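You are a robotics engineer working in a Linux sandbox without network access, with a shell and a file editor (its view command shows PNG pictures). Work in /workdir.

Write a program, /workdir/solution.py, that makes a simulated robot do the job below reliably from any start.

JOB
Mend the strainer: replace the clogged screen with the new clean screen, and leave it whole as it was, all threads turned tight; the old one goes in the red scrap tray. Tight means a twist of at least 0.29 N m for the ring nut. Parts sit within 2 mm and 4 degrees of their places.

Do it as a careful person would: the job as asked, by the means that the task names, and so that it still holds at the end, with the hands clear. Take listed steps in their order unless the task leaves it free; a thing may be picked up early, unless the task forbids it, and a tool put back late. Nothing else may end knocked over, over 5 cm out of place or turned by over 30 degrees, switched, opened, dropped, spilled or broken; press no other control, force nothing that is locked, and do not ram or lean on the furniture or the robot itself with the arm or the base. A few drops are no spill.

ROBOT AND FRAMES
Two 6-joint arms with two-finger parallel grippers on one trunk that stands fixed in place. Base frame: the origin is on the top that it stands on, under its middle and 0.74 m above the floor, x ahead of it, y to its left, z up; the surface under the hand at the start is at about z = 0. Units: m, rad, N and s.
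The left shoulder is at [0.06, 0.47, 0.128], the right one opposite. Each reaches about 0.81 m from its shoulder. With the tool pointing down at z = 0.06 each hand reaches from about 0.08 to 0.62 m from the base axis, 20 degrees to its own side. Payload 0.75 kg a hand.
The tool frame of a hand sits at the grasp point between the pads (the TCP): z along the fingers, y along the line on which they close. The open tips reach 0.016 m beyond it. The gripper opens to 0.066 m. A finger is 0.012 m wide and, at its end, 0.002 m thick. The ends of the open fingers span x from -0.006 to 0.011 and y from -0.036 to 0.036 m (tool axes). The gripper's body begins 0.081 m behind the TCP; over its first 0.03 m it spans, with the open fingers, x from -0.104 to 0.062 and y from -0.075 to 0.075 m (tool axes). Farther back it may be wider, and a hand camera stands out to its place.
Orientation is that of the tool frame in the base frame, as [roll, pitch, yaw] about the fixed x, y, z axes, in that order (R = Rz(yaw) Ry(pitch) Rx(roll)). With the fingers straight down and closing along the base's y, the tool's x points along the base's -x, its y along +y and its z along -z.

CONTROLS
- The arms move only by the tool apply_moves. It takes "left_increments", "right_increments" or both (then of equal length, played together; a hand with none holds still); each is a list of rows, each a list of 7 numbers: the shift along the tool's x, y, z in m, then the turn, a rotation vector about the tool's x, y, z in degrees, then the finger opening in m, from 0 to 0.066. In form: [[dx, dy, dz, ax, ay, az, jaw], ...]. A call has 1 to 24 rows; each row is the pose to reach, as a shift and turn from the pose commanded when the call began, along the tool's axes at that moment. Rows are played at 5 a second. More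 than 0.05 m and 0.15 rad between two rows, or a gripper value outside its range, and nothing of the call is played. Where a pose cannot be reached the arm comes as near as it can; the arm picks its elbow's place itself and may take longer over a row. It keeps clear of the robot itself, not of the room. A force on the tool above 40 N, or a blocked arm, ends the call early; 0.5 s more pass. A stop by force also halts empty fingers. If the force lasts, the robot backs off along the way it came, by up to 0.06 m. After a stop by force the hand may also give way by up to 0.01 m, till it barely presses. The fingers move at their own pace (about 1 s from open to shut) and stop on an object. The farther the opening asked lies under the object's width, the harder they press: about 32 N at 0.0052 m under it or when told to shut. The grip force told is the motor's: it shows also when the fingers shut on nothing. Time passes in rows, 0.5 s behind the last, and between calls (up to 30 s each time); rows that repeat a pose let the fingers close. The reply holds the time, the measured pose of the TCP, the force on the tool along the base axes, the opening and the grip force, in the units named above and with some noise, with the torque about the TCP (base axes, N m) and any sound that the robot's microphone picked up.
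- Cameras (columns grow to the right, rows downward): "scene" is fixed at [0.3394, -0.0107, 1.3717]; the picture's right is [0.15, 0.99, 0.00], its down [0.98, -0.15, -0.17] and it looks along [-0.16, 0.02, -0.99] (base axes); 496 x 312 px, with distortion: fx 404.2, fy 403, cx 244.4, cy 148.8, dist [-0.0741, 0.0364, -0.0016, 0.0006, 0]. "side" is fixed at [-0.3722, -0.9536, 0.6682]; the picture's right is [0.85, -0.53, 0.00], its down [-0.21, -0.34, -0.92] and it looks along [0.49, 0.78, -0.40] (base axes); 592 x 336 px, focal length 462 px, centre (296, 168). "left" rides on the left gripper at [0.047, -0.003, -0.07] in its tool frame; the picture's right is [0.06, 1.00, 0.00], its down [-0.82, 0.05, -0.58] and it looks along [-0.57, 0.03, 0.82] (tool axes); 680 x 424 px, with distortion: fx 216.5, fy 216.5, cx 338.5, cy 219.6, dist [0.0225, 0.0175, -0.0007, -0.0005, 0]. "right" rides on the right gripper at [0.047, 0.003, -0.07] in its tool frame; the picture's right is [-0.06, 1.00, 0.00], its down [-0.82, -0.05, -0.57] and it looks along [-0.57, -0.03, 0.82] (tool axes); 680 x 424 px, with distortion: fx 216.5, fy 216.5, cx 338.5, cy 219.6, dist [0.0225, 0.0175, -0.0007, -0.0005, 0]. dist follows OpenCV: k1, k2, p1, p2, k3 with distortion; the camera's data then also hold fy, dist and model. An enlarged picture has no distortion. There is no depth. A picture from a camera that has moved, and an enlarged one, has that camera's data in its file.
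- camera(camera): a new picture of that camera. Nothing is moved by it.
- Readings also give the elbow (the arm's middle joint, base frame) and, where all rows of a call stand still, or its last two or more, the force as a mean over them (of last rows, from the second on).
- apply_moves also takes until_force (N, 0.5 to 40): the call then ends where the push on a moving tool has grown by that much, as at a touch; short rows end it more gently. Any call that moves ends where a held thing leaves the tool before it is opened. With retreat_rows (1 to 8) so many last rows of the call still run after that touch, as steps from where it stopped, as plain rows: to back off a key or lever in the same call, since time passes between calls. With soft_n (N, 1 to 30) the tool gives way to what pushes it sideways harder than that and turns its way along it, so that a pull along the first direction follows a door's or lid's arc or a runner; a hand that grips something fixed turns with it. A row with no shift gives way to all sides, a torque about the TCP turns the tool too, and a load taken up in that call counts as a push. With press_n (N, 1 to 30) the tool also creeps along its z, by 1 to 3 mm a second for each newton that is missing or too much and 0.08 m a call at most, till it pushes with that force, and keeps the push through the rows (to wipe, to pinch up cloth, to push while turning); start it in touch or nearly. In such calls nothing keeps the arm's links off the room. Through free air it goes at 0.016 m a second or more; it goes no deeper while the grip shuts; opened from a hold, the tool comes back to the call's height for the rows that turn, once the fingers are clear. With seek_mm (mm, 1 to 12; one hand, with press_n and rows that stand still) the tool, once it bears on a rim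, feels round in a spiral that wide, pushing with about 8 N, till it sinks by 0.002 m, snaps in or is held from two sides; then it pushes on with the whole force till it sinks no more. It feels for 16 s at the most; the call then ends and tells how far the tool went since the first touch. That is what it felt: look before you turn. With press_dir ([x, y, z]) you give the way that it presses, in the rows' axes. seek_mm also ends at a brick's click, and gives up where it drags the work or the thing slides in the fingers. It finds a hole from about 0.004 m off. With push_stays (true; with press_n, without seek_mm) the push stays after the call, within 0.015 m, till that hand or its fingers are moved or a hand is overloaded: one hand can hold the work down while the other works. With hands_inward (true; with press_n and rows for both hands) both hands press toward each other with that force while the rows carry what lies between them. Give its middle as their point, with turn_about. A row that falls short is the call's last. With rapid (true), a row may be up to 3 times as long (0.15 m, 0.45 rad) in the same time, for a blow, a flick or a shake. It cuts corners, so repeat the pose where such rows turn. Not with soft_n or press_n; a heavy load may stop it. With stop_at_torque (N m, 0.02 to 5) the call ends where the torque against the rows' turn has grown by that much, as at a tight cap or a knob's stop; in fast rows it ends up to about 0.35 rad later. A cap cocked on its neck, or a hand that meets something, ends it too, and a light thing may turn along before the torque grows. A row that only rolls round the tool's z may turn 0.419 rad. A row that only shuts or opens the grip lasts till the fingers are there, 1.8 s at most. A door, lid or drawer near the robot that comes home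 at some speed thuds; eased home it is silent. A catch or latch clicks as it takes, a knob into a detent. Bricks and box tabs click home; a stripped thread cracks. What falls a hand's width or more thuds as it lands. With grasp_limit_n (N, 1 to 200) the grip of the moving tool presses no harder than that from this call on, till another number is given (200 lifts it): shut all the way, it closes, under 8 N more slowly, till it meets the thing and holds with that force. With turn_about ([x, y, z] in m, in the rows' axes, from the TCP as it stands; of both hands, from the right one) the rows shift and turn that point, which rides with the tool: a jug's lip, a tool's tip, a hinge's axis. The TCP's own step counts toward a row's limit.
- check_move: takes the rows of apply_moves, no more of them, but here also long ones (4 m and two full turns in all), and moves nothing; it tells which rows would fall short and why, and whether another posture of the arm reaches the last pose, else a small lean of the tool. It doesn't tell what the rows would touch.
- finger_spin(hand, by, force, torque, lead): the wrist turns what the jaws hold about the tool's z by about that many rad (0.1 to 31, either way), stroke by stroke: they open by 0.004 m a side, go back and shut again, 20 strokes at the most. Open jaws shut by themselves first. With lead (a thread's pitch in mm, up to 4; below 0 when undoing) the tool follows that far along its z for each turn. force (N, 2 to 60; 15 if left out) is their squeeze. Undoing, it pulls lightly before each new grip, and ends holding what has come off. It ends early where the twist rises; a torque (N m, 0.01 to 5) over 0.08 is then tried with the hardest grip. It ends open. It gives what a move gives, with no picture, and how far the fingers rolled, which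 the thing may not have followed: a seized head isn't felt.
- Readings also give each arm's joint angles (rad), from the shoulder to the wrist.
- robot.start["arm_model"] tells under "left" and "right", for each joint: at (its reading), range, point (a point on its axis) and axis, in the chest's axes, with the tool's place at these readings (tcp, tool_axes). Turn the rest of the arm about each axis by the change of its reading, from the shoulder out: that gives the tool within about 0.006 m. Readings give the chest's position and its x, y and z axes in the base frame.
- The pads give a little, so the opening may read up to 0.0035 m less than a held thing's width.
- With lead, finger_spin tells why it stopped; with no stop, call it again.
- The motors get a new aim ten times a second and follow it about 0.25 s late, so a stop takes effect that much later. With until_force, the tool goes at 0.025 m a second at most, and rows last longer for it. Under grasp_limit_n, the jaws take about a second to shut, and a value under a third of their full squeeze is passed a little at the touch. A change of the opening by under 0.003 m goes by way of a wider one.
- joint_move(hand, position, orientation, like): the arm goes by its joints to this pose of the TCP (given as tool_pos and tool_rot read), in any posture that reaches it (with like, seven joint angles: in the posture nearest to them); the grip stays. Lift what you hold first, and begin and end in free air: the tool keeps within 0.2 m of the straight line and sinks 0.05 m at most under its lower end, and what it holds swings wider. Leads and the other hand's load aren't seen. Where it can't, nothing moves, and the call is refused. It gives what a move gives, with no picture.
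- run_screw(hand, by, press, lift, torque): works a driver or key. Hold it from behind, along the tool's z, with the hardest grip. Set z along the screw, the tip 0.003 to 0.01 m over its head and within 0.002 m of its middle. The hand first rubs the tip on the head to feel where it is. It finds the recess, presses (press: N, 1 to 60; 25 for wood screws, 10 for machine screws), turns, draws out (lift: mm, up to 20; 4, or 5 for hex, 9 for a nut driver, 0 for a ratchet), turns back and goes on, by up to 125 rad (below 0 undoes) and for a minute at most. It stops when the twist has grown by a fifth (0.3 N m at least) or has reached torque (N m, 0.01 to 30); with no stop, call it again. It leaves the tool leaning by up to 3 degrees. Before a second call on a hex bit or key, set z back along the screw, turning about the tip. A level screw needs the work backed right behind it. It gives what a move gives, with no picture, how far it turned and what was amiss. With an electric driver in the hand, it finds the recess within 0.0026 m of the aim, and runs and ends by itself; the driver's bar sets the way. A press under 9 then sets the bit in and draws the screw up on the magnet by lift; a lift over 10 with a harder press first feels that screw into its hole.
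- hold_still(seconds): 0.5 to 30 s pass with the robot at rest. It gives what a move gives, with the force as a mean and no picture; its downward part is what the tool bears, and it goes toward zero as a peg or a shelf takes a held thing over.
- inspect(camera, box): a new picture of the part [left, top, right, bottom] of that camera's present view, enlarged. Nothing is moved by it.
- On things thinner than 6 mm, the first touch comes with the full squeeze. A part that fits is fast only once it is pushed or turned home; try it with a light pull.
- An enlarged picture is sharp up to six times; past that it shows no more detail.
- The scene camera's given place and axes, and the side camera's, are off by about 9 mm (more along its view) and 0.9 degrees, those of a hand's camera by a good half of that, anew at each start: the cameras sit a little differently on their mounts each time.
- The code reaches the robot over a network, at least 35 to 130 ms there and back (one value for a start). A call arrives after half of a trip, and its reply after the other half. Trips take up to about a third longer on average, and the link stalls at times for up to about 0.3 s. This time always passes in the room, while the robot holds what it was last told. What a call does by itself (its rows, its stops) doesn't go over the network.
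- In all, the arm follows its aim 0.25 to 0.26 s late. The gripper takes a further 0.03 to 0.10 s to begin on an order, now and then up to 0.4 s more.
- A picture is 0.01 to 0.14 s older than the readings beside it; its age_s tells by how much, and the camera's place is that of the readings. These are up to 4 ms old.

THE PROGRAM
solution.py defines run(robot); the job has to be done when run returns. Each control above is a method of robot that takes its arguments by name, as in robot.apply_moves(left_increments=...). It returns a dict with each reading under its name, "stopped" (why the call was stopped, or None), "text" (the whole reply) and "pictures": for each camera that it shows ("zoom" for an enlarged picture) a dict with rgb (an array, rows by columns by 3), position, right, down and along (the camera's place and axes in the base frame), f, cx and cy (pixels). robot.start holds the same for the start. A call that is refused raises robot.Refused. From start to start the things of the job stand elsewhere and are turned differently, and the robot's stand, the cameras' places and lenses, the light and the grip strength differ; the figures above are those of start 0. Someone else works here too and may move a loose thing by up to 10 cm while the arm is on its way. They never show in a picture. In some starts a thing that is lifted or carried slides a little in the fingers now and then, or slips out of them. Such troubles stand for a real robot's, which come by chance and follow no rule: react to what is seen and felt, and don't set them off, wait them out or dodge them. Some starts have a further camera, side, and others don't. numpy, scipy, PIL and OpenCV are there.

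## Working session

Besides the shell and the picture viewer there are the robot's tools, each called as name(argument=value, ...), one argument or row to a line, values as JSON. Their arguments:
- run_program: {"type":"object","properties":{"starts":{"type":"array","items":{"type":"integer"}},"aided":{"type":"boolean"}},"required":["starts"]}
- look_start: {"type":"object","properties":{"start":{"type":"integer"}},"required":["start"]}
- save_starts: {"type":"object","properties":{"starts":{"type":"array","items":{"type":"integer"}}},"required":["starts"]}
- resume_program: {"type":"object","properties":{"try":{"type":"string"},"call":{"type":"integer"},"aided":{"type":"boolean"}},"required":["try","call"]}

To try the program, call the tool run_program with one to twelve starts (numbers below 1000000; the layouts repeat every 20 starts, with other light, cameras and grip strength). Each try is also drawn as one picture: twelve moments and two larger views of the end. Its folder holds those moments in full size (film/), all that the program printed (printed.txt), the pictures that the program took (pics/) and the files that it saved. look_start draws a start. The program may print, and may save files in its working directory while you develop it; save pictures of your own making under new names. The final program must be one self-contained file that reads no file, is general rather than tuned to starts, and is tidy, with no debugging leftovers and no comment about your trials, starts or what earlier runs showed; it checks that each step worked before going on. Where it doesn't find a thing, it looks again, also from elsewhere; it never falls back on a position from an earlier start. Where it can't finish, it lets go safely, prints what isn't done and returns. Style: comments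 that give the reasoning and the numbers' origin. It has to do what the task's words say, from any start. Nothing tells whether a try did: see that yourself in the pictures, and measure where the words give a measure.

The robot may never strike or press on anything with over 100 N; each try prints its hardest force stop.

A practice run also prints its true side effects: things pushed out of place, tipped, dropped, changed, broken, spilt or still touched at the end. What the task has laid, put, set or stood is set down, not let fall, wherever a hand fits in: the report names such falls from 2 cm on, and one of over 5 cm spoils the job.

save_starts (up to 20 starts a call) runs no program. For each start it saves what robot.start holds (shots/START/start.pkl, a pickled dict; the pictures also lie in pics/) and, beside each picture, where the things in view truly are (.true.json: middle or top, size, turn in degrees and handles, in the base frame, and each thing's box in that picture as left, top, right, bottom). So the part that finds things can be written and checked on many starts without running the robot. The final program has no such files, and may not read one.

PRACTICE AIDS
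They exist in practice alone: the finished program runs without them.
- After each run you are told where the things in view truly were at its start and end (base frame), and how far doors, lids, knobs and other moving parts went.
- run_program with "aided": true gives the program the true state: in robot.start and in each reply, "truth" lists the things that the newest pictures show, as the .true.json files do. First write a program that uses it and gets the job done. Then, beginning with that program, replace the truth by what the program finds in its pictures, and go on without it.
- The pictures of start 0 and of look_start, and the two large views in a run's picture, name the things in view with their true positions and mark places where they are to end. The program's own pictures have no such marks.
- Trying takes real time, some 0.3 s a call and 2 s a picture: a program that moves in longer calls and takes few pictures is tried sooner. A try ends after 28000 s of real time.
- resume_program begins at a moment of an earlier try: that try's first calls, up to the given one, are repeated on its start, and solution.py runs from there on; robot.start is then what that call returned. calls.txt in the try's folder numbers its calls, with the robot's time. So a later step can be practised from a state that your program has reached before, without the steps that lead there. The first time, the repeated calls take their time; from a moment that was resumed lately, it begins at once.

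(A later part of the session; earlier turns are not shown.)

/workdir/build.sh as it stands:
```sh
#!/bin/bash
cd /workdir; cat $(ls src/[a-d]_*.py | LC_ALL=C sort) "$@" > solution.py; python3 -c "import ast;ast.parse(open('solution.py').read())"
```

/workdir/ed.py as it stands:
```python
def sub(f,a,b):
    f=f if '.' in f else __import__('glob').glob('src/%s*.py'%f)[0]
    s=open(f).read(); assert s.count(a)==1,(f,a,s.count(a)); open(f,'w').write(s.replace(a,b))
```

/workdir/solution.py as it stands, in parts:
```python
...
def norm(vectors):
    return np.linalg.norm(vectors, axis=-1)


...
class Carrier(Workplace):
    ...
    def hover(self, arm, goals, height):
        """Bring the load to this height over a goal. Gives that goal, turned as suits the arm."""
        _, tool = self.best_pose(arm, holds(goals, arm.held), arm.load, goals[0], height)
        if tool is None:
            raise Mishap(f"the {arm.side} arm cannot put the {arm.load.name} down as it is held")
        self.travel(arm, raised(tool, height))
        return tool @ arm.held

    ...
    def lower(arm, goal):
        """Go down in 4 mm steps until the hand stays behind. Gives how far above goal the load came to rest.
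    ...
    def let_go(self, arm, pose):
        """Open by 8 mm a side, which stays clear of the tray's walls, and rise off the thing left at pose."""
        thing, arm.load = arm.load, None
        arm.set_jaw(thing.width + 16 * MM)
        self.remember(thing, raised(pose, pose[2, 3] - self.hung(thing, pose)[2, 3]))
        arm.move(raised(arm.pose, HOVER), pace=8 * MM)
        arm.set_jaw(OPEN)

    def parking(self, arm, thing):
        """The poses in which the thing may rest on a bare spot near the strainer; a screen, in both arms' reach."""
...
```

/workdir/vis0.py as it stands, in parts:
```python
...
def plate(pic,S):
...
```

```bash
cd /workdir && cat src/b_a_plate.py; cat t19.py; awk '/FORCED/{p=1} p' runs/031_start11/trace.txt | grep -v "lag \|==" | cut -c1-150 | head -70 | grep -v "settle\|sight"
```

```text
# ---------------------------------------------------------------- the strainer's plate

# The eight cross-head screws in the plate's frame (origin on the bench under the strainer's axis,
# y along the pipe): four in the corners, four on the pipe clamps. Triangulated from many views.
SCREWS = np.array([[sx * x, sy * y, z] for x, y, z in ((32, 60, 11.3), (16, 42, 34.5))
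                   for sx in (-1, 1) for sy in (-1, 1)]) * MM


def high_pass(image, step):
    return image - cv2.GaussianBlur(image, (0, 0), 1.2 * MM / step)


def cross_scores(flat, step, angles):
    """How much each spot of a flattened picture looks like a screw's recess (4.2 x 0.7 mm slots)."""
    half, pad = int(2.8 * MM / step), 30
    fine = np.arange(-4 * half - 1.5, 4 * half + 2) * step / 4
    x, y = np.meshgrid(fine, fine, indexing="ij")
    flat, scores = high_pass(flat, step), []
    for angle in angles:
        a, b = abs(x * np.cos(angle) + y * np.sin(angle)), abs(y * np.cos(angle) - x * np.sin(angle))
        slots = ((np.maximum(a, b) < 2.1 * MM) & (np.minimum(a, b) < 0.35 * MM)).astype(np.float32)
        slots = cv2.resize(slots, None, fx=0.25, fy=0.25, interpolation=cv2.INTER_AREA)
        template = -cv2.GaussianBlur(np.pad(slots, pad), (0, 0), 0.25 * MM / step)
        scores.append(cv2.matchTemplate(flat, high_pass(template, step)[pad:-pad, pad:-pad],
                                        cv2.TM_CCOEFF_NORMED))
    return np.pad(np.max(scores, axis=0), half)


def search_plate(view, place):
    """The plate's pose as this view has it, searched within 6 cm of place at any turn; or None."""
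    step, plane = 0.35 * MM, frame([place[0], place[1], SCREWS[0, 2]])
    flat, ticks = view.flattened(view.grey(), plane, 0.13, step)
    scores = cross_scores(flat, step, np.arange(0, 90, 15) * DEG)
    peaks = np.argwhere((scores == ndimage.maximum_filter(scores, 11)) & (scores > 0.5))
    peaks = peaks[np.argsort(-scores[tuple(peaks.T)])][:30]
    if len(peaks) < 5:
        return None
    seen = (ticks[peaks] + place[:2]) @ [1, 1j]
    # Any two crosses may be two of the corner screws: that fixes place, turn and scale. The clamps'
    # screws stand higher, so on the corner screws' level they show pushed away from the camera.
    model, eye = SCREWS[:, :2] @ [1, 1j], view.eye[:2] @ [1, 1j]
    push = (view.eye[2] - SCREWS[0, 2]) / (view.eye[2] - SCREWS[:, 2])
    a, b = np.nonzero(~np.eye(len(seen), dtype=bool))
    best = (0.0,)
    for i, j in ((0, 1), (0, 2), (0, 3), (1, 2)):
        turn = (seen[a] - seen[b]) / (model[i] - model[j])
        centre = seen[a] - turn * model[i]
        shown = eye + (centre[:, None] + turn[:, None] * model - eye) * push
        gaps = abs(shown[:, :, None] - seen)
        votes = np.maximum(0, 1 - (gaps.min(2) / (5 * MM)) ** 2).sum(1)
        votes[(abs(abs(turn) - 1) > 0.17) | (abs(centre - place[:2] @ [1, 1j]) > 0.06)] = 0
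        k = votes.argmax()
        if votes[k] > best[0]:
            best = (votes[k], gaps[k], centre[k], np.angle(turn[k]))
    if best[0] < 3.8:
        return None
    _, gaps, centre, yaw = best
    found = gaps.min(1) < 5 * MM
    pixels = view.project(apply(plane, np.c_[ticks[peaks[gaps.argmin(1)]], np.zeros(8)]))[found]
    guess = frame([centre.real, centre.imag, 0], rotation(yaw * UP))
    spread = np.r_[[0.02] * 3, [6 * DEG] * 3]
    fit = least_squares(lambda x: np.r_[(view.project(apply(nudged(guess, x), SCREWS[found])) - pixels).ravel(),
                                        x / spread], np.zeros(6), x_scale=spread, loss="soft_l1")
    plate, count = refine_plate(view, nudged(guess, fit.x), spread)
    return plate if count >= 5 else None


def refine_plate(view, plate, spread, reach=3 * MM):
    """The plate's pose refitted to the screws found within reach, and how many of them agree.

    spread is how far the given pose may be off (m and rad); it settles what few screws leave open.
    """
    step, grey, numbers, pixels = 0.15 * MM, view.grey(), [], []
    for number, screw in enumerate(SCREWS):
        plane = plate @ frame(screw)
        if not view.shows(view.project(plane[:3, 3]), 12) or view.hides(view.project([plane[:3, 3]]), ())[0]:
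            continue
        flat, ticks = view.flattened(grey, plane, reach + 2.8 * MM, step)
        scores = cross_scores(flat, step, [0.0])
        i, j = np.unravel_index(scores.argmax(), scores.shape)
        if scores[i, j] > 0.57 and max(abs(ticks[[i, j]])) < reach - step:
            shift = peak_shift(*scores[i - 1:i + 2, j]), peak_shift(*scores[i, j - 1:j + 2])
            numbers.append(number)
            pixels.append(view.project(apply(plane, np.r_[ticks[[i, j]] + step * np.array(shift), 0])))
    numbers, pixels = np.array(numbers, int), np.array(pixels)
    while len(numbers) >= 2:
        def misses(x):
            return view.project(apply(nudged(plate, x), SCREWS[numbers])) - pixels
        fit = least_squares(lambda x: np.r_[misses(x).ravel() / 0.3, x / spread], np.zeros(6),
                            x_scale=spread, loss="soft_l1")
        miss = norm(misses(fit.x))
        if miss.max() < 1.2 and abs(fit.x / spread).max() < 4:
            return nudged(plate, fit.x), len(numbers)
        numbers, pixels = np.delete(numbers, miss.argmax()), np.delete(pixels, miss.argmax(), 0)
    return plate, 0


# ---------------------------------------------------------------- the fingers

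def finger_edges(width, count):
    """Points on the three straight edges that outline each fingertip for the hand's camera.

    In the tool's frame: the end, the far edge and the outer edge, fitted to pictures of the open
    fingers. The second result tells on which side of each edge the background lies.
    """
    edges = np.array([[[7.11, -0.10, 16.0], [0.11, -0.10, 16.09]],
                      [[-2.11, 0.10, 14.09], [-14.02, 3.46, -18.91]],
                      [[12.48, 10.96, -4.0], [9.00, 2.58, 14.0]]]) * MM + [0, width / 2, 0]
    edges = np.concatenate([edges * [1, -1, 1], edges])
    along = np.linspace(0, 1, count)[:, None]
    return edges[:, :1] * (1 - along) + edges[:, 1:] * along, np.repeat([1, -1], 3)


def finger_outlines(view, width):
    """What each finger covers in a picture posed in the tool's frame: the wedge between its edges."""
    wedge = np.array([[8.6, 0, 16], [-1.4, 0, 16], [-22, 5.5, -41], [17.7, 23.5, -31], [5, 60, -40]]) * MM
    return [cv2.convexHull(view.project((wedge + [0, width / 2, 0]) * [1, side, 1]).astype(np.float32))
            for side in (-1, 1)]


def fit_mount(view, width):
    """The camera's true pose in the tool's frame, from the dark fingers' outline; or None."""
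    def outline(pose, count):
        points, sides = finger_edges(width, count)
        pixels = view.posed(pose).project(points)
        run = pixels[:, -1] - pixels[:, 0]
        normals = run[:, ::-1] * [1, -1] * (sides / norm(run))[:, None]
        return points, pixels, normals[:, None]

    # The mount is off by up to 15 mm: try every shift for "brighter outside than inside".
    light = cv2.GaussianBlur(np.log(view.rgb.max(2).astype(np.float32) + 8), (0, 0), 2)
    points, _, normals = outline(view.pose, 6)
    ticks = np.arange(-20, 21) * MM
    shifts = np.stack(np.meshgrid(ticks, ticks, ticks[::2]), -1).reshape(-1, 3)
    pixels = view.project(points - shifts[:, None, None])
    contrast = sample(light, pixels + 5 * normals) - sample(light, pixels - 5 * normals)
    change = np.r_[shifts[np.clip(contrast, -0.4, 0.4).mean((1, 2)).argmax()], 0, 0, 0]

    grey, spread = view.grey(), np.r_[[10 * MM] * 3, [0.3 * DEG] * 3]
    for reach in (12, 4, 3):
        _, pixels, normals = outline(nudged(view.pose, change), 14)
        steps = np.arange(-reach, reach + 0.1, 0.25)
        slope = ndimage.gaussian_filter1d(sample(grey, pixels[:, :, None] + steps[:, None] * normals[:, None]),
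                                          4, order=1)
        seen = pixels + steps[slope.argmax(2)][..., None] * normals
        clear = (slope.max(2) > 0.4) & view.shows(seen)

        def misses(x):
            _, lines, across = outline(nudged(view.pose, x), 2)
            return ((seen - lines[:, :1]) * across).sum(2)[clear]
        change = least_squares(lambda x: np.r_[misses(x) / 0.5, x / spread], change, x_scale=spread,
                               loss="cauchy").x
    good = np.zeros_like(clear)
    good[clear] = abs(misses(change)) < 0.8
    return nudged(view.pose, change) if good.mean() > 0.7 and good.mean(1).min() > 0.25 else None

"""t19.py RUN: planning costs offline"""
import lv,glob,sys,pickle,numpy as np
S=lv.lib(); globals().update(S)
for d in sorted(sum([glob.glob('runs/%s_*'%a) for a in sys.argv[1:]],[])):
    s=int(d.split('start')[1]); L=lv.load(d[5:].replace('start',''))
    class R: start=pickle.load(open('shots/%d/start.pkl'%(s%20),'rb'))
    j=Job(R); r=pickle.load(open(d+'/room.pkl','rb')); j.room.solid=np.unpackbits(r['solid'])[:j.room.solid.size].reshape(j.room.solid.shape)>0
    j.plate=L[-1]['plate']; j.turner=j.arms[0]; j.room.posts={STRAINER:r['posts'][STRAINER]}
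    first=lambda n:[e['result'] for e in L if e.get('thing')==n and e['tag']=='recognise' and e['result'] is not None][0]
    j.remember(TRAY,first('scrap tray')); j.remember(CLEAN,first('clean screen')); j.remember(CLOGGED,j.on_head(.066)); j.remember(COVER,j.on_head(.055))
    out=[]
    def plan(t,goals):
        p=j.hung(t,j.places[t]); arm,yaw,pitch=j.plan_grip(t,p,goals); g=j.grip_pose(t,p,yaw,pitch)
        out.append('%s %s p%.0f %.1f+%.1f'%(t.name[:5],arm.side[0],pitch/DEG,j.best_pose(arm,[g],t,p)[0],j.best_pose(arm,holds(goals,in_fingers(g,p)),t,goals[0])[0]))
        j.remember(t,goals[0])
    plan(COVER,j.parking(j.turner,COVER)); plan(CLOGGED,CLOGGED.rests(j.places[TRAY][:3,3],.004)); plan(CLEAN,[j.on_head(.066)]); plan(COVER,[j.on_head(.046)])
    print(d[5:],' | '.join(out))
302 #156 FORCED scrap_clogged travel 0.1
306 #158 PRINT Trying again: the right arm was stopped: the held thing left the tool.
313 #163 jaw right [121.8  31.5 109.3] yaw 51 pitch 8 w 65.9 0.0
317 #165 travel right [ 136.  -140.3  150. ] yaw 77 pitch 0 miss [ 0.8  1.2 -3.6]
317 #166 [41] track scrap t d [-0.4  0.3 -1. ] [-0.  -0.  -0.2] at [ 135.6 -140.    13.7] bad 0.01 true [ 124. -144.   18.] 0
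317 #167 [42] cand clogged [[119.0, 147.0], [187.0, -9.0], [113.0, 90.0]] true [100.  80.  66.] 0
321 #168 travel right [ 200. -300.  300.] yaw -0 pitch 0 miss [-0.3  1.6 -0.2]
328 #170 travel left [119.2 147.4 150. ] yaw -160 pitch 0 miss [-0.7  1.5  2.8]
328 #171 [43] track clogged d [ 0.3 -0.6 -0.7] [-0.3 -0.  -0.3] at [111.1  84.4  65.3] bad 0.07 true [100.  80.  66.] 0
336 #173 travel left [200. 300. 300.] yaw -0 pitch 0 miss [ 1.  -3.2 -2.3]
342 #174 travel right [111.1  84.4 131.3] yaw 75 pitch 10 miss [ 0.7 -1.1 12. ]
342 #175 [44] track clogged d [ 0.2  0.6 -0.3] [ 0.2 -0.5  0.1] at [111.3  85.1  64.9] bad 0.31 true [100.  80.  66.] 0
345 #178 [45] track clogged d [ 0.2  0.3 -0.2] [ 0.2 -0.2  0.4] at [111.6  85.3  64.7] bad 0.05 true [100.  80.  66.] 0
349 #181 [46] track clogged d [0.2 0.8 0. ] [ 0.3 -0.1  1. ] at [111.7  86.1  64.8] bad 0.09 true [100.  80.  66.] 0
351 #182 jaw right [110.9  85.8  71.6] yaw 75 pitch 10 w 30.9 29.4
353 #184 [47] hold clogged d [ 1.9 -0.1 -1.9] [-0.   0.3  0. ] at [ 2.6 -0.1  4.9] bad 0.05 true [100.  79.  96.] 1
359 #185 travel right [ 137.3 -140.4   97.3] yaw -15 pitch 10 miss [-1.  -1.8 -4.2]
359 #186 [48] hold clogged d [ 1.5 -0.  -1.5] [-0.   0.2  0. ] at [ 2.2 -0.   5.2] bad 0.01 true [ 126. -143.   98.] 1
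359 #187 [49] overlap 0.98 [ 135.6 -140.    13.7] true [ 124. -144.   18.] 0
361 #189 [50] hold clogged d [ 1.5 -0.  -1.5] [-0.   0.2  0. ] at [ 2.2 -0.   5.3] bad 0.01 true [ 124. -145.   79.] 1
363 #191 [51] hold clogged d [ 1.3 -0.1 -1.4] [-0.   0.2  0. ] at [ 2.1 -0.1  5.4] bad 0.01 true [ 126. -144.   47.] 0
373 #198 lower short -2.1 miss [-0.1 -0.7]
374 #199 jaw right [ 137.  -139.6   35.8] yaw -15 pitch 10 w 46.9 0.0
379 #201 jaw right [ 137.9 -140.    95.7] yaw -15 pitch 10 w 65.2 0.1
384 #202 travel right [ 135.6 -140.   150. ] yaw 77 pitch 0 miss [ 0.6 -0.6 -1. ]
384 #203 [52] track scrap t d [-0.2  0.1 -0. ] [ 0. -0. -0.] at [ 135.4 -139.9   13.6] bad 0.00 true [ 124. -144.   18.] 0
386 #204 travel right [ 135.6 -140.   150. ] yaw 77 pitch 0 miss [-0.2  0.   0.8]
386 #205 [53] track clogged d [ 1.9  0.3 -1.3] [ 0.7 -0.  -0.2] at [ 137.5 -139.7   30.7] bad 0.02 true [ 126. -144.   32.] 0
386 #206 [54] cand clean s [[188.0, -10.0]] true [174. -14.  28.] 0
386 #207 [55] recog clean s [184.7  -9.6  28.8] 0 bad 0.04 true [174. -14.  28.] 0
391 #208 travel right [ 200. -300.  300.] yaw -0 pitch 0 miss [ 1.2  2.3 -1.5]
399 #210 travel left [184.6  -9.6  94.8] yaw -165 pitch 0 miss [ 0.4 -0.2  9.8]
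399 #211 [56] track clean s d [ 1.8  2.4 -1.3] [-0.3  0.1 -0.8] at [186.5  -7.1  27.4] bad 0.02 true [174. -14.  28.] 0
401 #213 [57] track clean s d [-0.   0.4 -0. ] [-0.   0.1  0.1] at [186.5  -6.8  27.4] bad 0.01 true [174. -14.  28.] 0
406 #217 [58] track clean s d [ 0.2  0.  -0. ] [-0.3  0.1  0.2] at [186.7  -6.7  27.4] bad 0.02 true [174. -14.  28.] 0
408 #218 jaw left [185.9  -6.6  33.3] yaw -165 pitch 0 w 30.7 28.7
410 #220 [59] hold clean s d [-0.2 -0.  -0.4] [-0.2 -0.  -0. ] at [ 0.5 -0.   5.5] bad 0.02 true [174. -12.  54.] 0
410 #220 FORCED seat_clean travel 0.85
415 #222 PRINT Trying again: the left arm was stopped: the held thing left the tool.
420 #225 jaw left [110.1  83.7 106.3] yaw -179 pitch 1 w 65.9 0.1
424 #229 [60] cand clean s [[230.0, -48.0], [181.0, -53.0]] true [193. -57.  15.] 90
424 #230 [61] recog clean s [203.4 -53.4  15.1] 90 bad 0.35 true [193. -57.  15.] 90
429 #231 travel left [203.4 -53.4  80. ] yaw -174 pitch 0 miss [-1.1 -1.2  1.7]
429 #232 [62] track clean s d [ 2.7  2.6 -1.5] [ 0.  -0.1  0.9] at [206.1 -50.8  13.6] bad 0.09 true [193. -57.  15.] 90
431 #234 [63] track clean s d [-0.   0.2  0.5] [-0.   0.  -0.1] at [206.1 -50.6  14.1] bad 0.04 true [193. -57.  15.] 90
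433 #236 [64] track clean s d [0.4 0.3 0.1] [ 0. -0.  0.] at [206.5 -50.3  14.2] bad 0.02 true [193. -57.  15.] 90
436 #237 jaw left [205.8 -50.7  20.1] yaw -173 pitch 0 w 30.0 29.1
438 #239 [65] hold clean s d [-0.1 -0.2 -0.6] [ 0.  -0.  -0.1] at [ 0.7 -0.2  5.2] bad 0.02 true [193. -57.  41.] 90
438 #239 PRINT Trying again: the left arm cannot put the clean screen down as it is held.
445 #243 STOP SHORT ["left hand out of reach, approached as far as the arm can: row 7 (row 7: the arm would meet the robot's body; short by 0.009 m an
445 #243 PRINT Trying again: the left arm was stopped: it would meet the robot itself.
450 #246 STOP SHORT ["left hand out of reach, approached as far as the arm can: row 3 (row 3: the arm would meet the robot's body; short by 0.016 m an
450 #246 PRINT Trying again: the left arm was stopped: it would meet the robot itself.
454 #249 STOP SHORT ["left hand out of reach, approached as far as the arm can: row 2 (row 2: the arm would meet the robot's body; short by 0.013 m an
454 #249 PRINT Trying again: the left arm was stopped: it would meet the robot itself.
```

```bash
cd /workdir && awk '/FORCED scrap/{p=1} p' runs/031_start5/trace.txt | grep -v "lag \|==\|settle\|sight" | cut -c1-170 | head -60; awk '/FORCED seat/{p=1} p' runs/031_start18/trace.txt | grep -v "lag \|==\|settle\|sight" | cut -c1-170 | head -50
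```

```text
301 #164 FORCED scrap_clogged travel 0.2
306 #166 PRINT Trying again: the right arm was stopped: the held thing left the tool.
312 #171 jaw right [230.6 -54.9 207. ] yaw 122 pitch 0 w 66.2 0.0
321 #173 travel right [ 352.9 -265.1  150. ] yaw 35 pitch 0 miss [ 1.4  0.2 -3.8]
321 #174 [41] track scrap t d [0.9 0.8 1.6] [ 0.1 -0.1  0.5] at [ 353.7 -264.3   18.3] bad 0.01 true [ 350. -260.   18.] 0
321 #175 [42] cand clogged [[121.0, -90.0], [198.0, 86.0], [196.0, -39.0]] true [139. -87.  15.] 90
321 #176 [43] recog clogged NONE bad 1.00 true [139. -87.  15.] 90
325 #177 travel right [ 200. -300.  300.] yaw -0 pitch 0 miss [ 3.   1.6 -1.6]
332 #179 travel left [197.9  86.1 150. ] yaw -150 pitch 0 miss [ 0.8 -0.3  3.7]
332 #180 [44] track clogged NONE bad 1.00 true [139. -87.  15.] 90
332 #180 [45] recog clogged NONE bad 1.00 true [139. -87.  15.] 90
332 #180 [46] recog clogged NONE bad 1.00 true [139. -87.  15.] 90
343 #182 travel left [200. 300. 300.] yaw -0 pitch 0 miss [-0.2 -3.5 -1. ]
350 #184 travel right [196.1 -38.7 150. ] yaw 152 pitch 0 miss [-0.1  0.1  6.6]
350 #185 [47] track clogged NONE bad 1.00 true [139. -87.  15.] 90
350 #185 [48] recog clogged NONE bad 1.00 true [139. -87.  15.] 90
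350 #185 [49] recog clogged NONE bad 1.00 true [139. -87.  15.] 90
350 #186 [50] recog clogged NONE bad 9.00 true [139. -87.  15.] 90
350 #187 [51] cand clogged [[201.0, 99.0], [201.0, -28.0], [545.0, 334.0]] true [139. -87.  15.] 90
361 #189 travel right [ 200. -300.  300.] yaw -0 pitch 0 miss [-1.5  3.8 -1.7]
368 #191 travel left [201.4  99.4 150. ] yaw -149 pitch 0 miss [1.4 0.9 4.4]
368 #192 [52] track clogged NONE bad 1.00 true [139. -87.  15.] 90
368 #192 [53] recog clogged NONE bad 0.63 true [139. -87.  15.] 90
368 #192 [54] recog clogged NONE bad 1.00 true [139. -87.  15.] 90
379 #194 travel left [200. 300. 300.] yaw -0 pitch 0 miss [ 0.6 -3.6 -1.7]
386 #196 travel right [201.3 -27.7 150. ] yaw 152 pitch 0 miss [ 0.9 -1.1  8.4]
386 #197 [55] track clogged NONE bad 1.00 true [139. -87.  15.] 90
386 #197 [56] recog clogged NONE bad 1.00 true [139. -87.  15.] 90
386 #197 [57] recog clogged NONE bad 1.00 true [139. -87.  15.] 90
386 #198 [58] recog clogged NONE bad 1.00 true [139. -87.  15.] 90
396 #199 travel right [145.8 -44.2 150. ] yaw 79 pitch 0 miss [-1.3 -1.5 -1.3]
396 #200 [59] track clogged NONE bad 1.00 true [139. -87.  15.] 90
396 #200 [60] recog clogged [140.9 -90.1  14.5] 90 bad 0.22 true [139. -87.  15.] 90
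402 #201 travel right [140.9 -90.1  80. ] yaw 86 pitch 0 miss [-1.4  1.2 -1.7]
402 #202 [61] track clogged d [ 1.8  0.5 -0.8] [-0.1  0.   0.1] at [142.7 -89.6  13.7] bad 0.04 true [139. -87.  15.] 90
408 #207 [62] track clogged d [ 0.4 -0.4  1. ] [ 0.1 -0.  -0.2] at [143.1 -90.   14.7] bad 0.04 true [139. -87.  15.] 90
409 #208 STOP stopped in row 3 (right hand): the force on the tool passed its limit at 45 N (the readings are from after the stop); the commanded pose is now the measured
409 #208 PRINT Trying again: the right arm was stopped: stopped in row 3 (right hand): the force on the tool passed its limit at 45 N (the readings are from after the sto
423 #214 travel right [ 353.7 -264.3  150. ] yaw 35 pitch 0 miss [-1.4 -0.5  2.1]
423 #215 [63] track scrap t d [-0.7  1.4 -0.7] [-0.   0.  -0.2] at [ 353.1 -262.9   17.6] bad 0.01 true [ 350. -260.   18.] 0
432 #216 travel right [143.1 -90.   82.3] yaw 86 pitch 25 miss [1.8 2.4 2.1]
432 #217 [64] track clogged d [ 0.3  0.5 -0.2] [-0.1 -0.   0.1] at [143.4 -89.5  14.4] bad 0.02 true [139. -87.  15.] 90
437 #221 STOP stopped in row 3 (right hand): the force on the tool passed its limit at 49 N (the readings are from after the stop); the commanded pose is now the measured
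437 #221 PRINT Trying again: the right arm was stopped: stopped in row 3 (right hand): the force on the tool passed its limit at 49 N (the readings are from after the sto
450 #227 travel right [ 353.1 -262.9  150. ] yaw 35 pitch 0 miss [ 0.4 -1.2  2.7]
450 #228 [65] track scrap t d [ 0.1 -0.3 -0.5] [-0.  0.  0.] at [ 353.1 -263.2   17.1] bad 0.00 true [ 350. -260.   18.] 0
460 #230 travel right [143.4 -89.5  82.4] yaw -94 pitch 30 miss [-0.5  2.1  2.6]
460 #231 [66] track clogged d [-0.8 -0.7 -0.7] [-0.1 -0.   0.4] at [142.6 -90.2  13.7] bad 0.04 true [139. -87.  15.] 90
464 #234 STOP stopped in row 4 (right hand): the force on the tool passed its limit at 40 N (the readings are from after the stop); the commanded pose is now the measured
464 #234 PRINT Trying again: the right arm was stopped: stopped in row 4 (right hand): the force on the tool passed its limit at 40 N (the readings are from after the sto
480 #241 travel right [ 353.1 -263.2  150. ] yaw 35 pitch 0 miss [0.6 0.6 2.7]
480 #242 [67] track scrap t d [-0.1  0.1 -0. ] [ 0.  -0.  -0.1] at [ 353.  -263.1   17.1] bad 0.00 true [ 350. -260.   18.] 0
492 #244 travel right [142.6 -90.2  82.4] yaw 87 pitch 30 miss [-1.6 -1.5  2.2]
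492 #245 [68] track clogged d [-0.  -0.   0.1] [ 0.1 -0.   0.2] at [142.6 -90.2  13.7] bad 0.03 true [139. -87.  15.] 90
494 #246 STOP stopped in row 5 (right hand): the force on the tool passed its limit at 43 N (the readings are from after the stop); the commanded pose is now the measured
494 #246 PRINT Trying again: the right arm was stopped: stopped in row 5 (right hand): the force on the tool passed its limit at 43 N (the readings are from after the sto
511 #253 travel right [ 353.  -263.1  150. ] yaw 35 pitch 0 miss [ 0.8 -0.2  0.3]
511 #254 [69] track scrap t d [ 0.2 -0.  -0. ] [ 0.  -0.   0.1] at [ 353.2 -263.1   17.1] bad 0.00 true [ 350. -260.   18.] 0
517 #255 travel right [ 200. -300.  300.] yaw -0 pitch 0 miss [ 1.8  3.3 -2.5]
524 #257 travel left [142.6 -90.3  82.1] yaw -93 pitch 20 miss [ 0.3 -3.7  8.6]
431 #259 FORCED seat_clean travel 0.75
437 #261 PRINT Trying again: the left arm was stopped: the held thing left the tool.
441 #264 jaw left [299.9  82.  106.4] yaw 30 pitch 19 w 65.8 0.1
445 #268 [81] cand clean s [[51.0, 227.0], [16.0, 195.0]] true [ 35. 211.  16.] 90
445 #269 [82] recog clean s [ 37.5 210.1  15.2] 90 bad 0.44 true [ 35. 211.  16.] 90
451 #270 travel left [ 37.5 210.   82.4] yaw 44 pitch 30 miss [-2.1  3.5 -3.3]
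451 #271 [83] track clean s d [-4.4  0.7 -0.2] [ 0.  -0.  -1.3] at [ 33.1 210.7  15. ] bad 0.06 true [ 35. 211.  16.] 90
456 #275 [84] track clean s d [-0.2 -0.2  0.6] [ 0.  -0.  -0.3] at [ 32.9 210.5  15.6] bad 0.05 true [ 35. 211.  16.] 90
461 #280 [85] track clean s d [-0.3 -0.1  0.4] [ 0. -0. -0.] at [ 32.6 210.4  16. ] bad 0.06 true [ 35. 211.  16.] 90
465 #282 jaw left [ 33.3 209.5  23.2] yaw 43 pitch 30 w 30.9 28.0
467 #284 [86] hold clean s d [-0.2  0.2 -0.2] [ 0.1 -0.  -0.3] at [-3.9  0.2  5.9] bad 0.03 true [ 35. 212.  44.] 90
473 #285 travel left [293.5  75.9  95.6] yaw 30 pitch 60 miss [-0.7 -0.1  3.9]
477 #290 [87] hold clean s d [ 0.   0.1 -0.7] [ 0.2  0.1 -0.3] at [-3.7  0.1  5.5] bad 0.09 true [299.  79.  95.] 179
480 #294 [88] hold clean s d [ 0.4  0.3 -0.8] [ 0.   0.1 -0.1] at [-3.3  0.3  5.3] bad 0.09 true [299.  79.  80.] 179
490 #301 lower short -0.3 miss [-1.  -0.9]
492 #302 jaw left [295.3  77.3  65.5] yaw 30 pitch 60 w 46.6 0.1
496 #304 jaw left [295.6  77.7 122.4] yaw 30 pitch 60 w 65.6 0.2
496 #305 [90] track clean s d [ 2.   1.  -1.4] [0.1 0.  0.2] at [301.6  80.6  64.6] bad 0.03 true [300.  80.  66.] 179
496 #305 PRINT Trying again: the clean screen is not seated.
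512 #312 travel left [301.6  80.6 130.6] yaw -150 pitch 0 miss [-0.4 -1.7 -3.3]
512 #313 [91] track clean s d [-1.9 -1.1  0.5] [-0.1  0.1  0.5] at [299.7  79.5  65.1] bad 0.03 true [300.  80.  66.] 179
517 #317 [92] track clean s d [-0.1 -0.  -0.1] [ 0.1 -0.  -0.4] at [299.6  79.5  65. ] bad 0.02 true [300.  80.  66.] 179
523 #322 [93] track clean s d [-0.  -0.2  0. ] [-0.1 -0.  -0.1] at [299.6  79.3  65. ] bad 0.01 true [300.  80.  66.] 179
528 #325 jaw left [299.3  79.6  69.8] yaw -150 pitch 0 w 30.5 27.4
530 #327 [94] hold clean s d [ 0.1 -0.  -0.4] [ 0.2  0.  -0. ] at [ 0.2 -0.   4.4] bad 0.02 true [300.  80.  94.] 180
532 #328 travel left [299.4  79.5 100.4] yaw -150 pitch 0 miss [ 0.2 -0.4  0.2]
532 #330 [95] hold clean s d [ 0.  -0.  -0.3] [ 0.2  0.  -0. ] at [ 0.1 -0.   4.4] bad 0.02 true [300.  80.  96.] 180
535 #334 [96] hold clean s d [ 0.   0.  -0.3] [ 0.2  0.  -0. ] at [0.1 0.  4.4] bad 0.01 true [300.  80.  81.] 180
546 #341 lower short -0.6 miss [-0.2  0.1]
548 #342 jaw left [299.5  79.7  69.9] yaw -150 pitch 0 w 46.5 0.1
553 #344 jaw left [300.   80.8 124.7] yaw -150 pitch 1 w 65.8 0.0
553 #345 [97] track clean s d [ 0.4  0.2 -0.7] [-0.   0.2 -0.1] at [300.   79.8  65.3] bad 0.02 true [300.  80.  66.] 180
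553 #345 SKIP cover
566 #352 travel left [200. 300. 300.] yaw -0 pitch 0 miss [ 2.1 -2.7 -3. ]
570 #353 travel right [ 319.  -135.5  150. ] yaw 52 pitch 0 miss [ 0.4  0.1 -1.2]
570 #354 [98] track scrap t d [-0.2  0.1 -0. ] [ 0. -0. -0.] at [ 318.9 -135.4   15.8] bad 0.00 true [ 317. -135.   18.] 0
572 #355 travel right [ 319.2 -134.2  150. ] yaw 52 pitch 0 miss [0.  0.6 0.8]
572 #356 [99] track clogged d [ 0.   0.  -0.6] [ 0.  0. -0.] at [ 319.2 -134.2   17.1] bad 0.08 true [ 317. -134.   19.] 90
572 #356 PRINT Done: the clean screen is in, the nut is tight and the clogged screen is in the tray.
580 #361 travel right [ 200. -300.  300.] yaw -0 pitch 0 miss [-0.3  2.6 -0.5]
580 #361 cpu 59.53990594
```

```bash
cd /workdir && cat > /tmp/e.py <<'EOF'
from ed import sub
sub('d_b', '''        score = (np.minimum(room, 0.09) - 0.1 * norm(spots - self.plate[:3, 3])
                 - 0.1 * abs(reach - 0.3) - (reach < 0.22) - (reach > 0.5))
''', '''        score = (np.minimum(room, 0.09) - 0.1 * norm(spots - self.plate[:3, 3])
                 - 0.1 * abs(reach - 0.3) - (reach < 0.22) - (reach > 0.5)
                 - np.maximum(0, 0.15 - norm(spots[:, :2])))      # the arms stop short of the robot's trunk
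        for spot in self.failed_spots:
            score -= 0.1 * (norm(spots[:, :2] - spot) < 0.05)
''')
sub('d_b', '''                goal = self.hover(arm, self.parking(arm, arm.load), 0.035)
                self.lower(arm, goal)
                self.let_go(arm, goal)
''', '''                self.put_aside(arm)
''')
sub('d_b', '''    def recover(self):
''', '''    def put_aside(self, arm):
        goals = self.parking(arm, arm.load)
        try:
            goal = self.hover(arm, goals, 0.035)
            self.lower(arm, goal)
        except Mishap:
            self.failed_spots.append(goals[0][:2, 3])
            raise
        self.let_go(arm, goal)

    def recover(self):
''')
sub('d_a', '''        self.glimpses = {}              # where it last showed from afar, which may be 2 cm off
''', '''        self.glimpses = {}              # where it last showed from afar, which may be 2 cm off
        self.failed_spots = []          # where a hand could not put its load down
''')
EOF
python3 /tmp/e.py; cp solution.py /tmp/old_solution.py; python3 t19.py 025 024 2>&1 | tail -14; ./build.sh; python3 t19.py 025 024 2>&1 | tail -14; cat lv.py | head -20
```

```text
024_start24 bowl  l p0 0.0+0.0 | clogg r p10 0.8+0.7 | clean r p15 1.6+1.7 | bowl  l p0 0.0+0.0
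024_start25 bowl  l p0 5.7+0.0 | clogg r p0 5.7+0.0 | clean r p0 0.0+6.4 | bowl  l p0 0.0+5.7
024_start28 bowl  l p0 1.3+0.0 | clogg r p10 4.3+0.7 | clean l p0 1.4+1.6 | bowl  l p0 0.0+1.3
024_start30 bowl  l p0 0.0+0.0 | clogg r p15 1.7+1.6 | clean l p0 2.3+0.0 | bowl  l p0 0.0+0.0
024_start31 bowl  l p0 0.0+0.0 | clogg r p10 0.9+0.7 | clean l p0 0.7+0.0 | bowl  l p0 0.0+0.0
024_start32 bowl  l p0 0.0+0.0 | clogg r p25 4.5+4.3 | clean l p0 0.0+0.0 | bowl  l p0 0.0+0.0
024_start37 bowl  l p0 0.0+0.0 | clogg l p25 4.3+4.5 | clean l p0 0.0+0.0 | bowl  l p0 0.0+0.0
024_start38 bowl  l p0 0.0+0.0 | clogg r p25 4.5+4.4 | clean l p20 2.9+2.9 | bowl  l p0 0.0+0.0
025_start30 bowl  l p0 0.0+0.0 | clogg r p15 1.7+1.6 | clean l p0 1.8+0.0 | bowl  l p0 0.0+0.0
025_start33 bowl  l p0 0.1+0.0 | clogg r p0 0.0+0.0 | clean r p0 0.1+0.0 | bowl  l p0 0.0+0.1
025_start34 bowl  l p0 2.2+0.0 | clogg r p15 4.8+1.6 | clean l p0 0.8+2.2 | bowl  l p0 0.0+2.2
025_start35 bowl  l p0 0.0+0.0 | clogg r p10 0.8+0.7 | clean l p0 0.1+0.0 | bowl  l p0 0.0+0.0
025_start36 bowl  l p0 0.0+0.0 | clogg r p10 0.8+0.7 | clean l p10 0.7+0.7 | bowl  l p0 0.0+0.0
025_start37 bowl  l p0 0.0+0.0 | clogg r p20 2.9+2.8 | clean l p0 0.0+0.0 | bowl  l p0 0.0+0.0
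024_start24 bowl  l p0 0.0+0.0 | clogg r p10 0.8+0.7 | clean r p15 1.6+1.7 | bowl  l p0 0.0+0.0
024_start25 bowl  l p0 5.7+0.0 | clogg r p0 5.7+0.0 | clean r p0 0.0+6.4 | bowl  l p0 0.0+5.7
024_start28 bowl  l p0 1.3+0.0 | clogg r p10 4.3+0.7 | clean l p0 1.4+1.6 | bowl  l p0 0.0+1.3
024_start30 bowl  l p0 0.0+0.0 | clogg r p15 1.7+1.6 | clean l p0 2.3+0.0 | bowl  l p0 0.0+0.0
024_start31 bowl  l p0 0.0+0.0 | clogg r p10 0.9+0.7 | clean l p0 0.7+0.0 | bowl  l p0 0.0+0.0
024_start32 bowl  l p0 0.0+0.0 | clogg r p25 4.5+4.3 | clean l p0 0.0+0.0 | bowl  l p0 0.0+0.0
024_start37 bowl  l p0 0.0+0.0 | clogg l p25 4.3+4.5 | clean l p0 0.0+0.0 | bowl  l p0 0.0+0.0
024_start38 bowl  l p0 0.0+0.0 | clogg r p25 4.5+4.4 | clean l p20 2.9+2.9 | bowl  l p0 0.0+0.0
025_start30 bowl  l p0 0.0+0.0 | clogg r p15 1.7+1.6 | clean l p0 1.8+0.0 | bowl  l p0 0.0+0.0
025_start33 bowl  l p0 0.1+0.0 | clogg r p0 0.0+0.0 | clean r p0 0.1+0.0 | bowl  l p0 0.0+0.1
025_start34 bowl  l p0 2.2+0.0 | clogg r p15 4.8+1.6 | clean l p0 0.8+2.2 | bowl  l p0 0.0+2.2
025_start35 bowl  l p0 0.0+0.0 | clogg r p10 0.8+0.7 | clean l p0 0.1+0.0 | bowl  l p0 0.0+0.0
025_start36 bowl  l p0 0.0+0.0 | clogg r p10 0.8+0.7 | clean l p10 0.7+0.7 | bowl  l p0 0.0+0.0
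025_start37 bowl  l p0 0.0+0.0 | clogg r p20 2.9+2.8 | clean l p0 0.0+0.0 | bowl  l p0 0.0+0.0
"""lv.py RUN COLS WIDTH idx...  montage of log entries with overlays -> v/m.png"""
import sys,pickle,glob,numpy as np,cv2
def lib():
    ns={}; exec(''.join(open(f).read() for f in sorted(glob.glob('src/[a-d]_*.py'))),ns); return ns
def load(run):
    d=glob.glob("runs/%s*"%run if "_" not in run else "runs/%s_start%s"%tuple(run.split("_")))[0]; out=[]
    with open(d+'/log.pkl','rb') as f:
        while True:
            try: out.append(pickle.load(f))
            except EOFError: break
    return out
def view(S,e):
    p=dict(e['picture']); p['rgb']=cv2.imdecode(e['png'],1); return S['View'](p,e['pose'],e['white'],e['fingers'])
def things(S): return {t.name:t for t in (S['CLEAN'],S['CLOGGED'],S['COVER'],S['TRAY'])}
def draw(S,e):
    v=view(S,e); im=v.rgb[...,::-1].copy(); T=things(S)
    def hull(pts,c): cv2.polylines(im,[(cv2.convexHull(np.clip(v.project(pts),-3000,3000).astype(np.float32))*8).astype(np.int32)],True,c,1,cv2.LINE_AA,3)
    if e['tag']=='track':
        hull(S['apply'](e['start'],e['points']),(0,200,255))
        if e['result'] is not None: hull(S['apply'](e['result'],e['points']),(0,255,0))
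```

```bash
cd /workdir && ./build.sh dev.py && wc -l solution.py
```

```text
1839 solution.py
```

run_program(
  starts=[40,41],
)

```text
start 40: the program ran to its end; ended at 666 s after 367 calls; force stops 0; side effects: none; picture: runs/032_start40/film.png
truly, at the start (base frame, m): clean screen middle [0.196, -0.054, 0.028], turned -141.0 degrees; strainer bowl middle [0.2, 0.08, 0.071], turned -90.0 degrees; ring nut middle [0.2, 0.08, 0.046], turned -90.0 degrees; clogged screen middle [0.2, 0.08, 0.066], turned -90.0 degrees; red scrap tray top [0.35, -0.21, 0.004], turned -93.0 degrees; leaflet middle [0.398, 0.099, 0.133], turned -89.0 degrees; scrap tray middle [0.35, -0.21, 0.018], turned -93.0 degrees; descaler tub middle [0.585, -0.165, 0.048], turned -99.0 degrees; spring tub middle [0.51, -0.37, 0.03], turned -106.0 degrees; gaskets carton middle [0.605, -0.29, 0.025], turned -93.0 degrees; washer tub middle [0.495, -0.46, 0.022], turned -109.0 degrees
truly, at the end (base frame, m): clean screen middle [0.2, 0.08, 0.066], turned -22.0 degrees; strainer bowl middle [0.2, 0.079, 0.071], turned -90.0 degrees; ring nut middle [0.2, 0.08, 0.046], turned 127.0 degrees; clogged screen middle [0.351, -0.207, 0.032], turned -150.0 degrees; red scrap tray top [0.35, -0.21, 0.004], turned -93.0 degrees; scrap tray middle [0.35, -0.21, 0.018], turned -93.0 degrees; leaflet middle [0.398, 0.099, 0.133], turned -89.0 degrees; sealant bottle middle [0.445, 0.44, 0.051], turned -77.0 degrees; spring tub middle [0.51, -0.37, 0.03], turned -106.0 degrees; o-ring tub middle [0.44, 0.525, 0.028], turned -74.0 degrees; washer tub middle [0.495, -0.46, 0.022], turned -109.0 degrees
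Done: the clean screen is in, the nut is tight and the clogged screen is in the tray.

start 41: the program ran to its end; ended at 656 s after 366 calls; force stops 0; side effects: none; picture: runs/032_start41/film.png
truly, at the start (base frame, m): clean screen middle [0.11, -0.044, 0.028], turned 11.0 degrees; strainer bowl middle [0.2, 0.08, 0.071], turned -90.0 degrees; ring nut middle [0.2, 0.08, 0.046], turned -90.0 degrees; clogged screen middle [0.2, 0.08, 0.066], turned -90.0 degrees; red scrap tray top [0.141, -0.176, 0.004], turned -98.0 degrees; leaflet middle [0.395, 0.039, 0.133], turned -81.0 degrees; scrap tray middle [0.141, -0.176, 0.018], turned -98.0 degrees; descaler tub middle [0.585, -0.165, 0.048], turned -99.0 degrees; spring tub middle [0.51, -0.37, 0.03], turned -106.0 degrees; sealant bottle middle [0.445, 0.44, 0.051], turned -77.0 degrees; gaskets carton middle [0.605, -0.29, 0.025], turned -93.0 degrees; washer tub middle [0.495, -0.46, 0.022], turned -109.0 degrees; o-ring tub middle [0.44, 0.525, 0.028], turned -74.0 degrees
truly, at the end (base frame, m): clean screen middle [0.2, 0.08, 0.066], turned -124.0 degrees; strainer bowl middle [0.2, 0.08, 0.071], turned 90.0 degrees; ring nut middle [0.2, 0.08, 0.046], turned -9.0 degrees; clogged screen middle [0.143, -0.177, 0.032], turned 15.0 degrees; red scrap tray top [0.141, -0.176, 0.004], turned -98.0 degrees; scrap tray middle [0.141, -0.176, 0.018], turned -98.0 degrees; sealant bottle middle [0.445, 0.44, 0.051], turned -77.0 degrees; leaflet middle [0.395, 0.039, 0.133], turned -81.0 degrees; spring tub middle [0.51, -0.37, 0.03], turned -106.0 degrees; o-ring tub middle [0.44, 0.525, 0.028], turned -74.0 degrees; washer tub middle [0.495, -0.46, 0.022], turned -109.0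 degrees
Done: the clean screen is in, the nut is tight and the clogged screen is in the tray.
```

View /workdir/runs/032_start41/film.png

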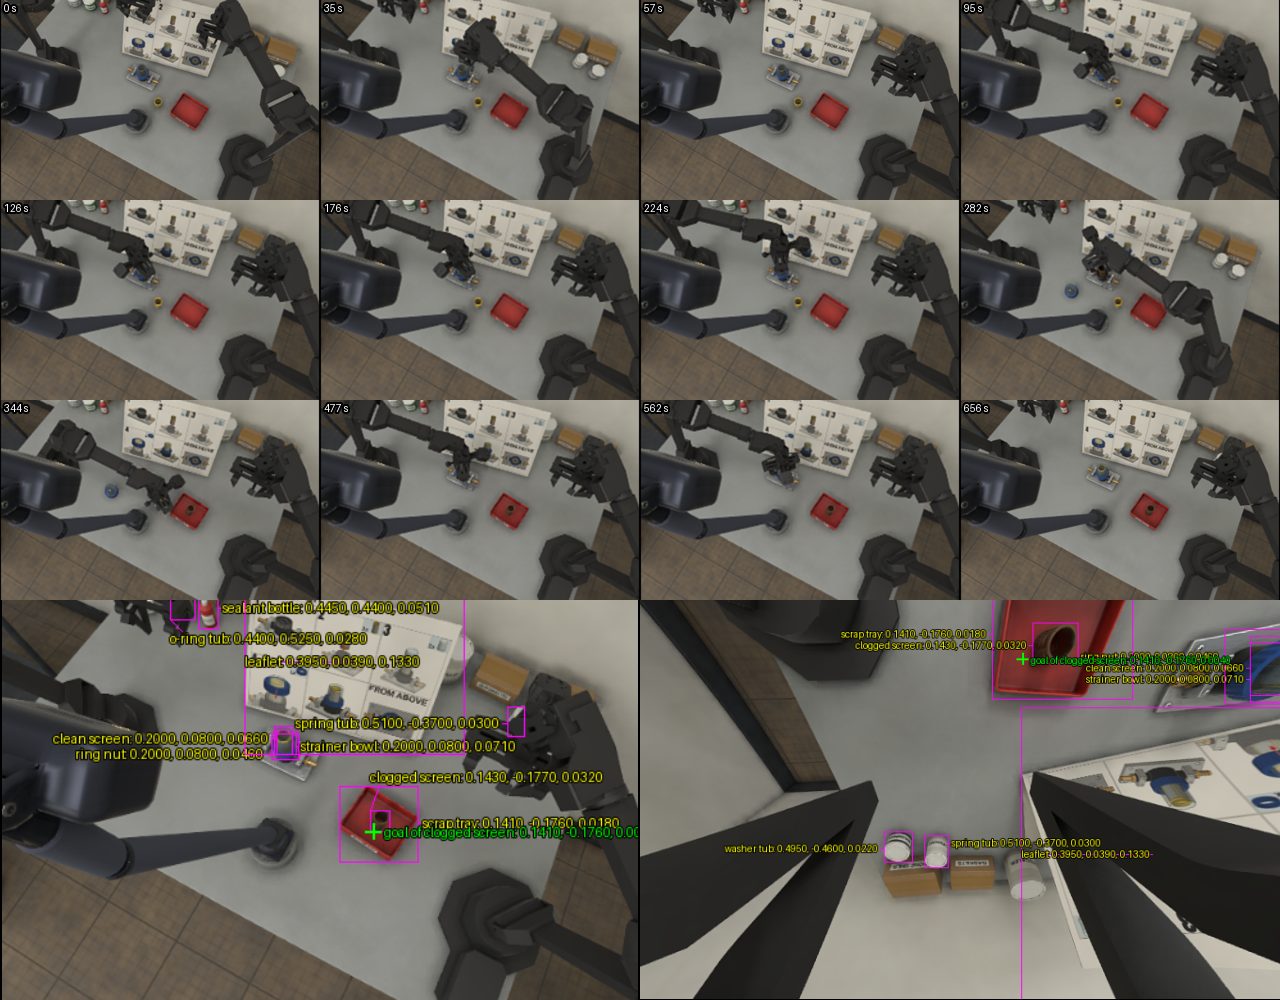

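```bash
cd /workdir && cat sm.py; python3 sm.py 032; grep -c "STOP SHORT" runs/032_*/trace.txt; ls runs/032_start41; cat runs/032_start41/printed.txt | head
```

```text
"""sm.py runs... : one block per run with anomalies"""
import sys,glob,re,numpy as np
def nums(s): return [float(x) for x in re.findall(r'-?\d+\.?\d*',s)]
for a in sys.argv[1:]:
  for d in sorted(glob.glob('runs/%s*'%a)):
    L=open(d+'/trace.txt').read().split('\n'); out=[]
    bad=[(float(re.search(r'bad ([\d.]+)',l)[1]),l) for l in L if ' bad ' in l and 'NONE' not in l]
    sights=[int(l.split('sight')[1].split()[0]) for l in L if '  sight' in l]
    shorts=[l.split('short ')[1].split()[0] for l in L if 'lower short' in l]
    wind=[l.split('wind_up ')[1] for l in L if 'wind_up' in l]
    cal=[l.split('calib ')[1].split()[1] for l in L if 'calib ' in l]
    grips=[nums(l.split(' w ')[1])[1] for l in L if ' jaw ' in l]
    none=[re.search(r'\[(\d+)\] (\w+) ?(\w*)',l).groups() for l in L if 'NONE' in l]
    hold=[nums(l.split(' d ')[1])[:6] for l in L if ' hold ' in l and ' d ' in l]
    miss=[np.abs(nums(l.split('miss')[1])).max() for l in L if ' travel ' in l]
    print('%s t=%s cal=%s grip=%.0f sights<3:%d/%d short=%s wind=%s travelmiss=%.0f'%(d[5:],L[-2].split()[0],''.join(cal),max(grips or [0]),sum(s<3 for s in sights),len(sights),' '.join(shorts),wind,max(miss or [0])))
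    print('   holdmax',np.abs(hold).max(0).round(1).tolist() if hold else None,'bad>.3:',[re.search(r'\[(\d+)\] (\w+) (\w+)',l).expand(r'\1:\3')+'=%.2f'%b for b,l in bad if b>.3][:8],'NONE:',[':'.join(n) for n in none][:12])
    print('   ring',[l.split('ring ')[1] for l in L if ' ring [' in l])
    for l in L:
        if ('PRINT' in l and 'Done' not in l) or 'EXTRA' in l or ('STOP' in l and 'torque grew' not in l): out.append(l[:170])
    for l in out[:4]: print('   ',l)
032_start40 t=666 cal=44 grip=33 sights<3:3/32 short=-0.1 0.2 -0.3 0.7 wind=['0.6 0.63 turns 3.13'] travelmiss=13
   holdmax [3.2, 0.8, 2.1, 0.4, 0.4, 0.0] bad>.3: ['39:clogged=0.33'] NONE: []
   ring ['[ 29.2  65.1 104.9]', '[ 88.3  97.  107. ]']
032_start41 t=656 cal=44 grip=30 sights<3:11/34 short=-1.0 -2.1 -0.7 0.1 wind=['0.6 0.63 turns 3.02'] travelmiss=10
   holdmax [1.9, 0.8, 1.6, 0.4, 0.3, 0.1] bad>.3: ['49:clogged=0.31'] NONE: ['6:search:']
   ring ['[ -0.   66.9 102.8]', '[ 90.3  97.8 106.6]']
runs/032_start40/trace.txt:0
runs/032_start41/trace.txt:0
calls.txt
film
film.png
log.pkl
pics
play.pkl
printed.txt
room.pkl
solution.py
trace.txt
Done: the clean screen is in, the nut is tight and the clogged screen is in the tray.
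```

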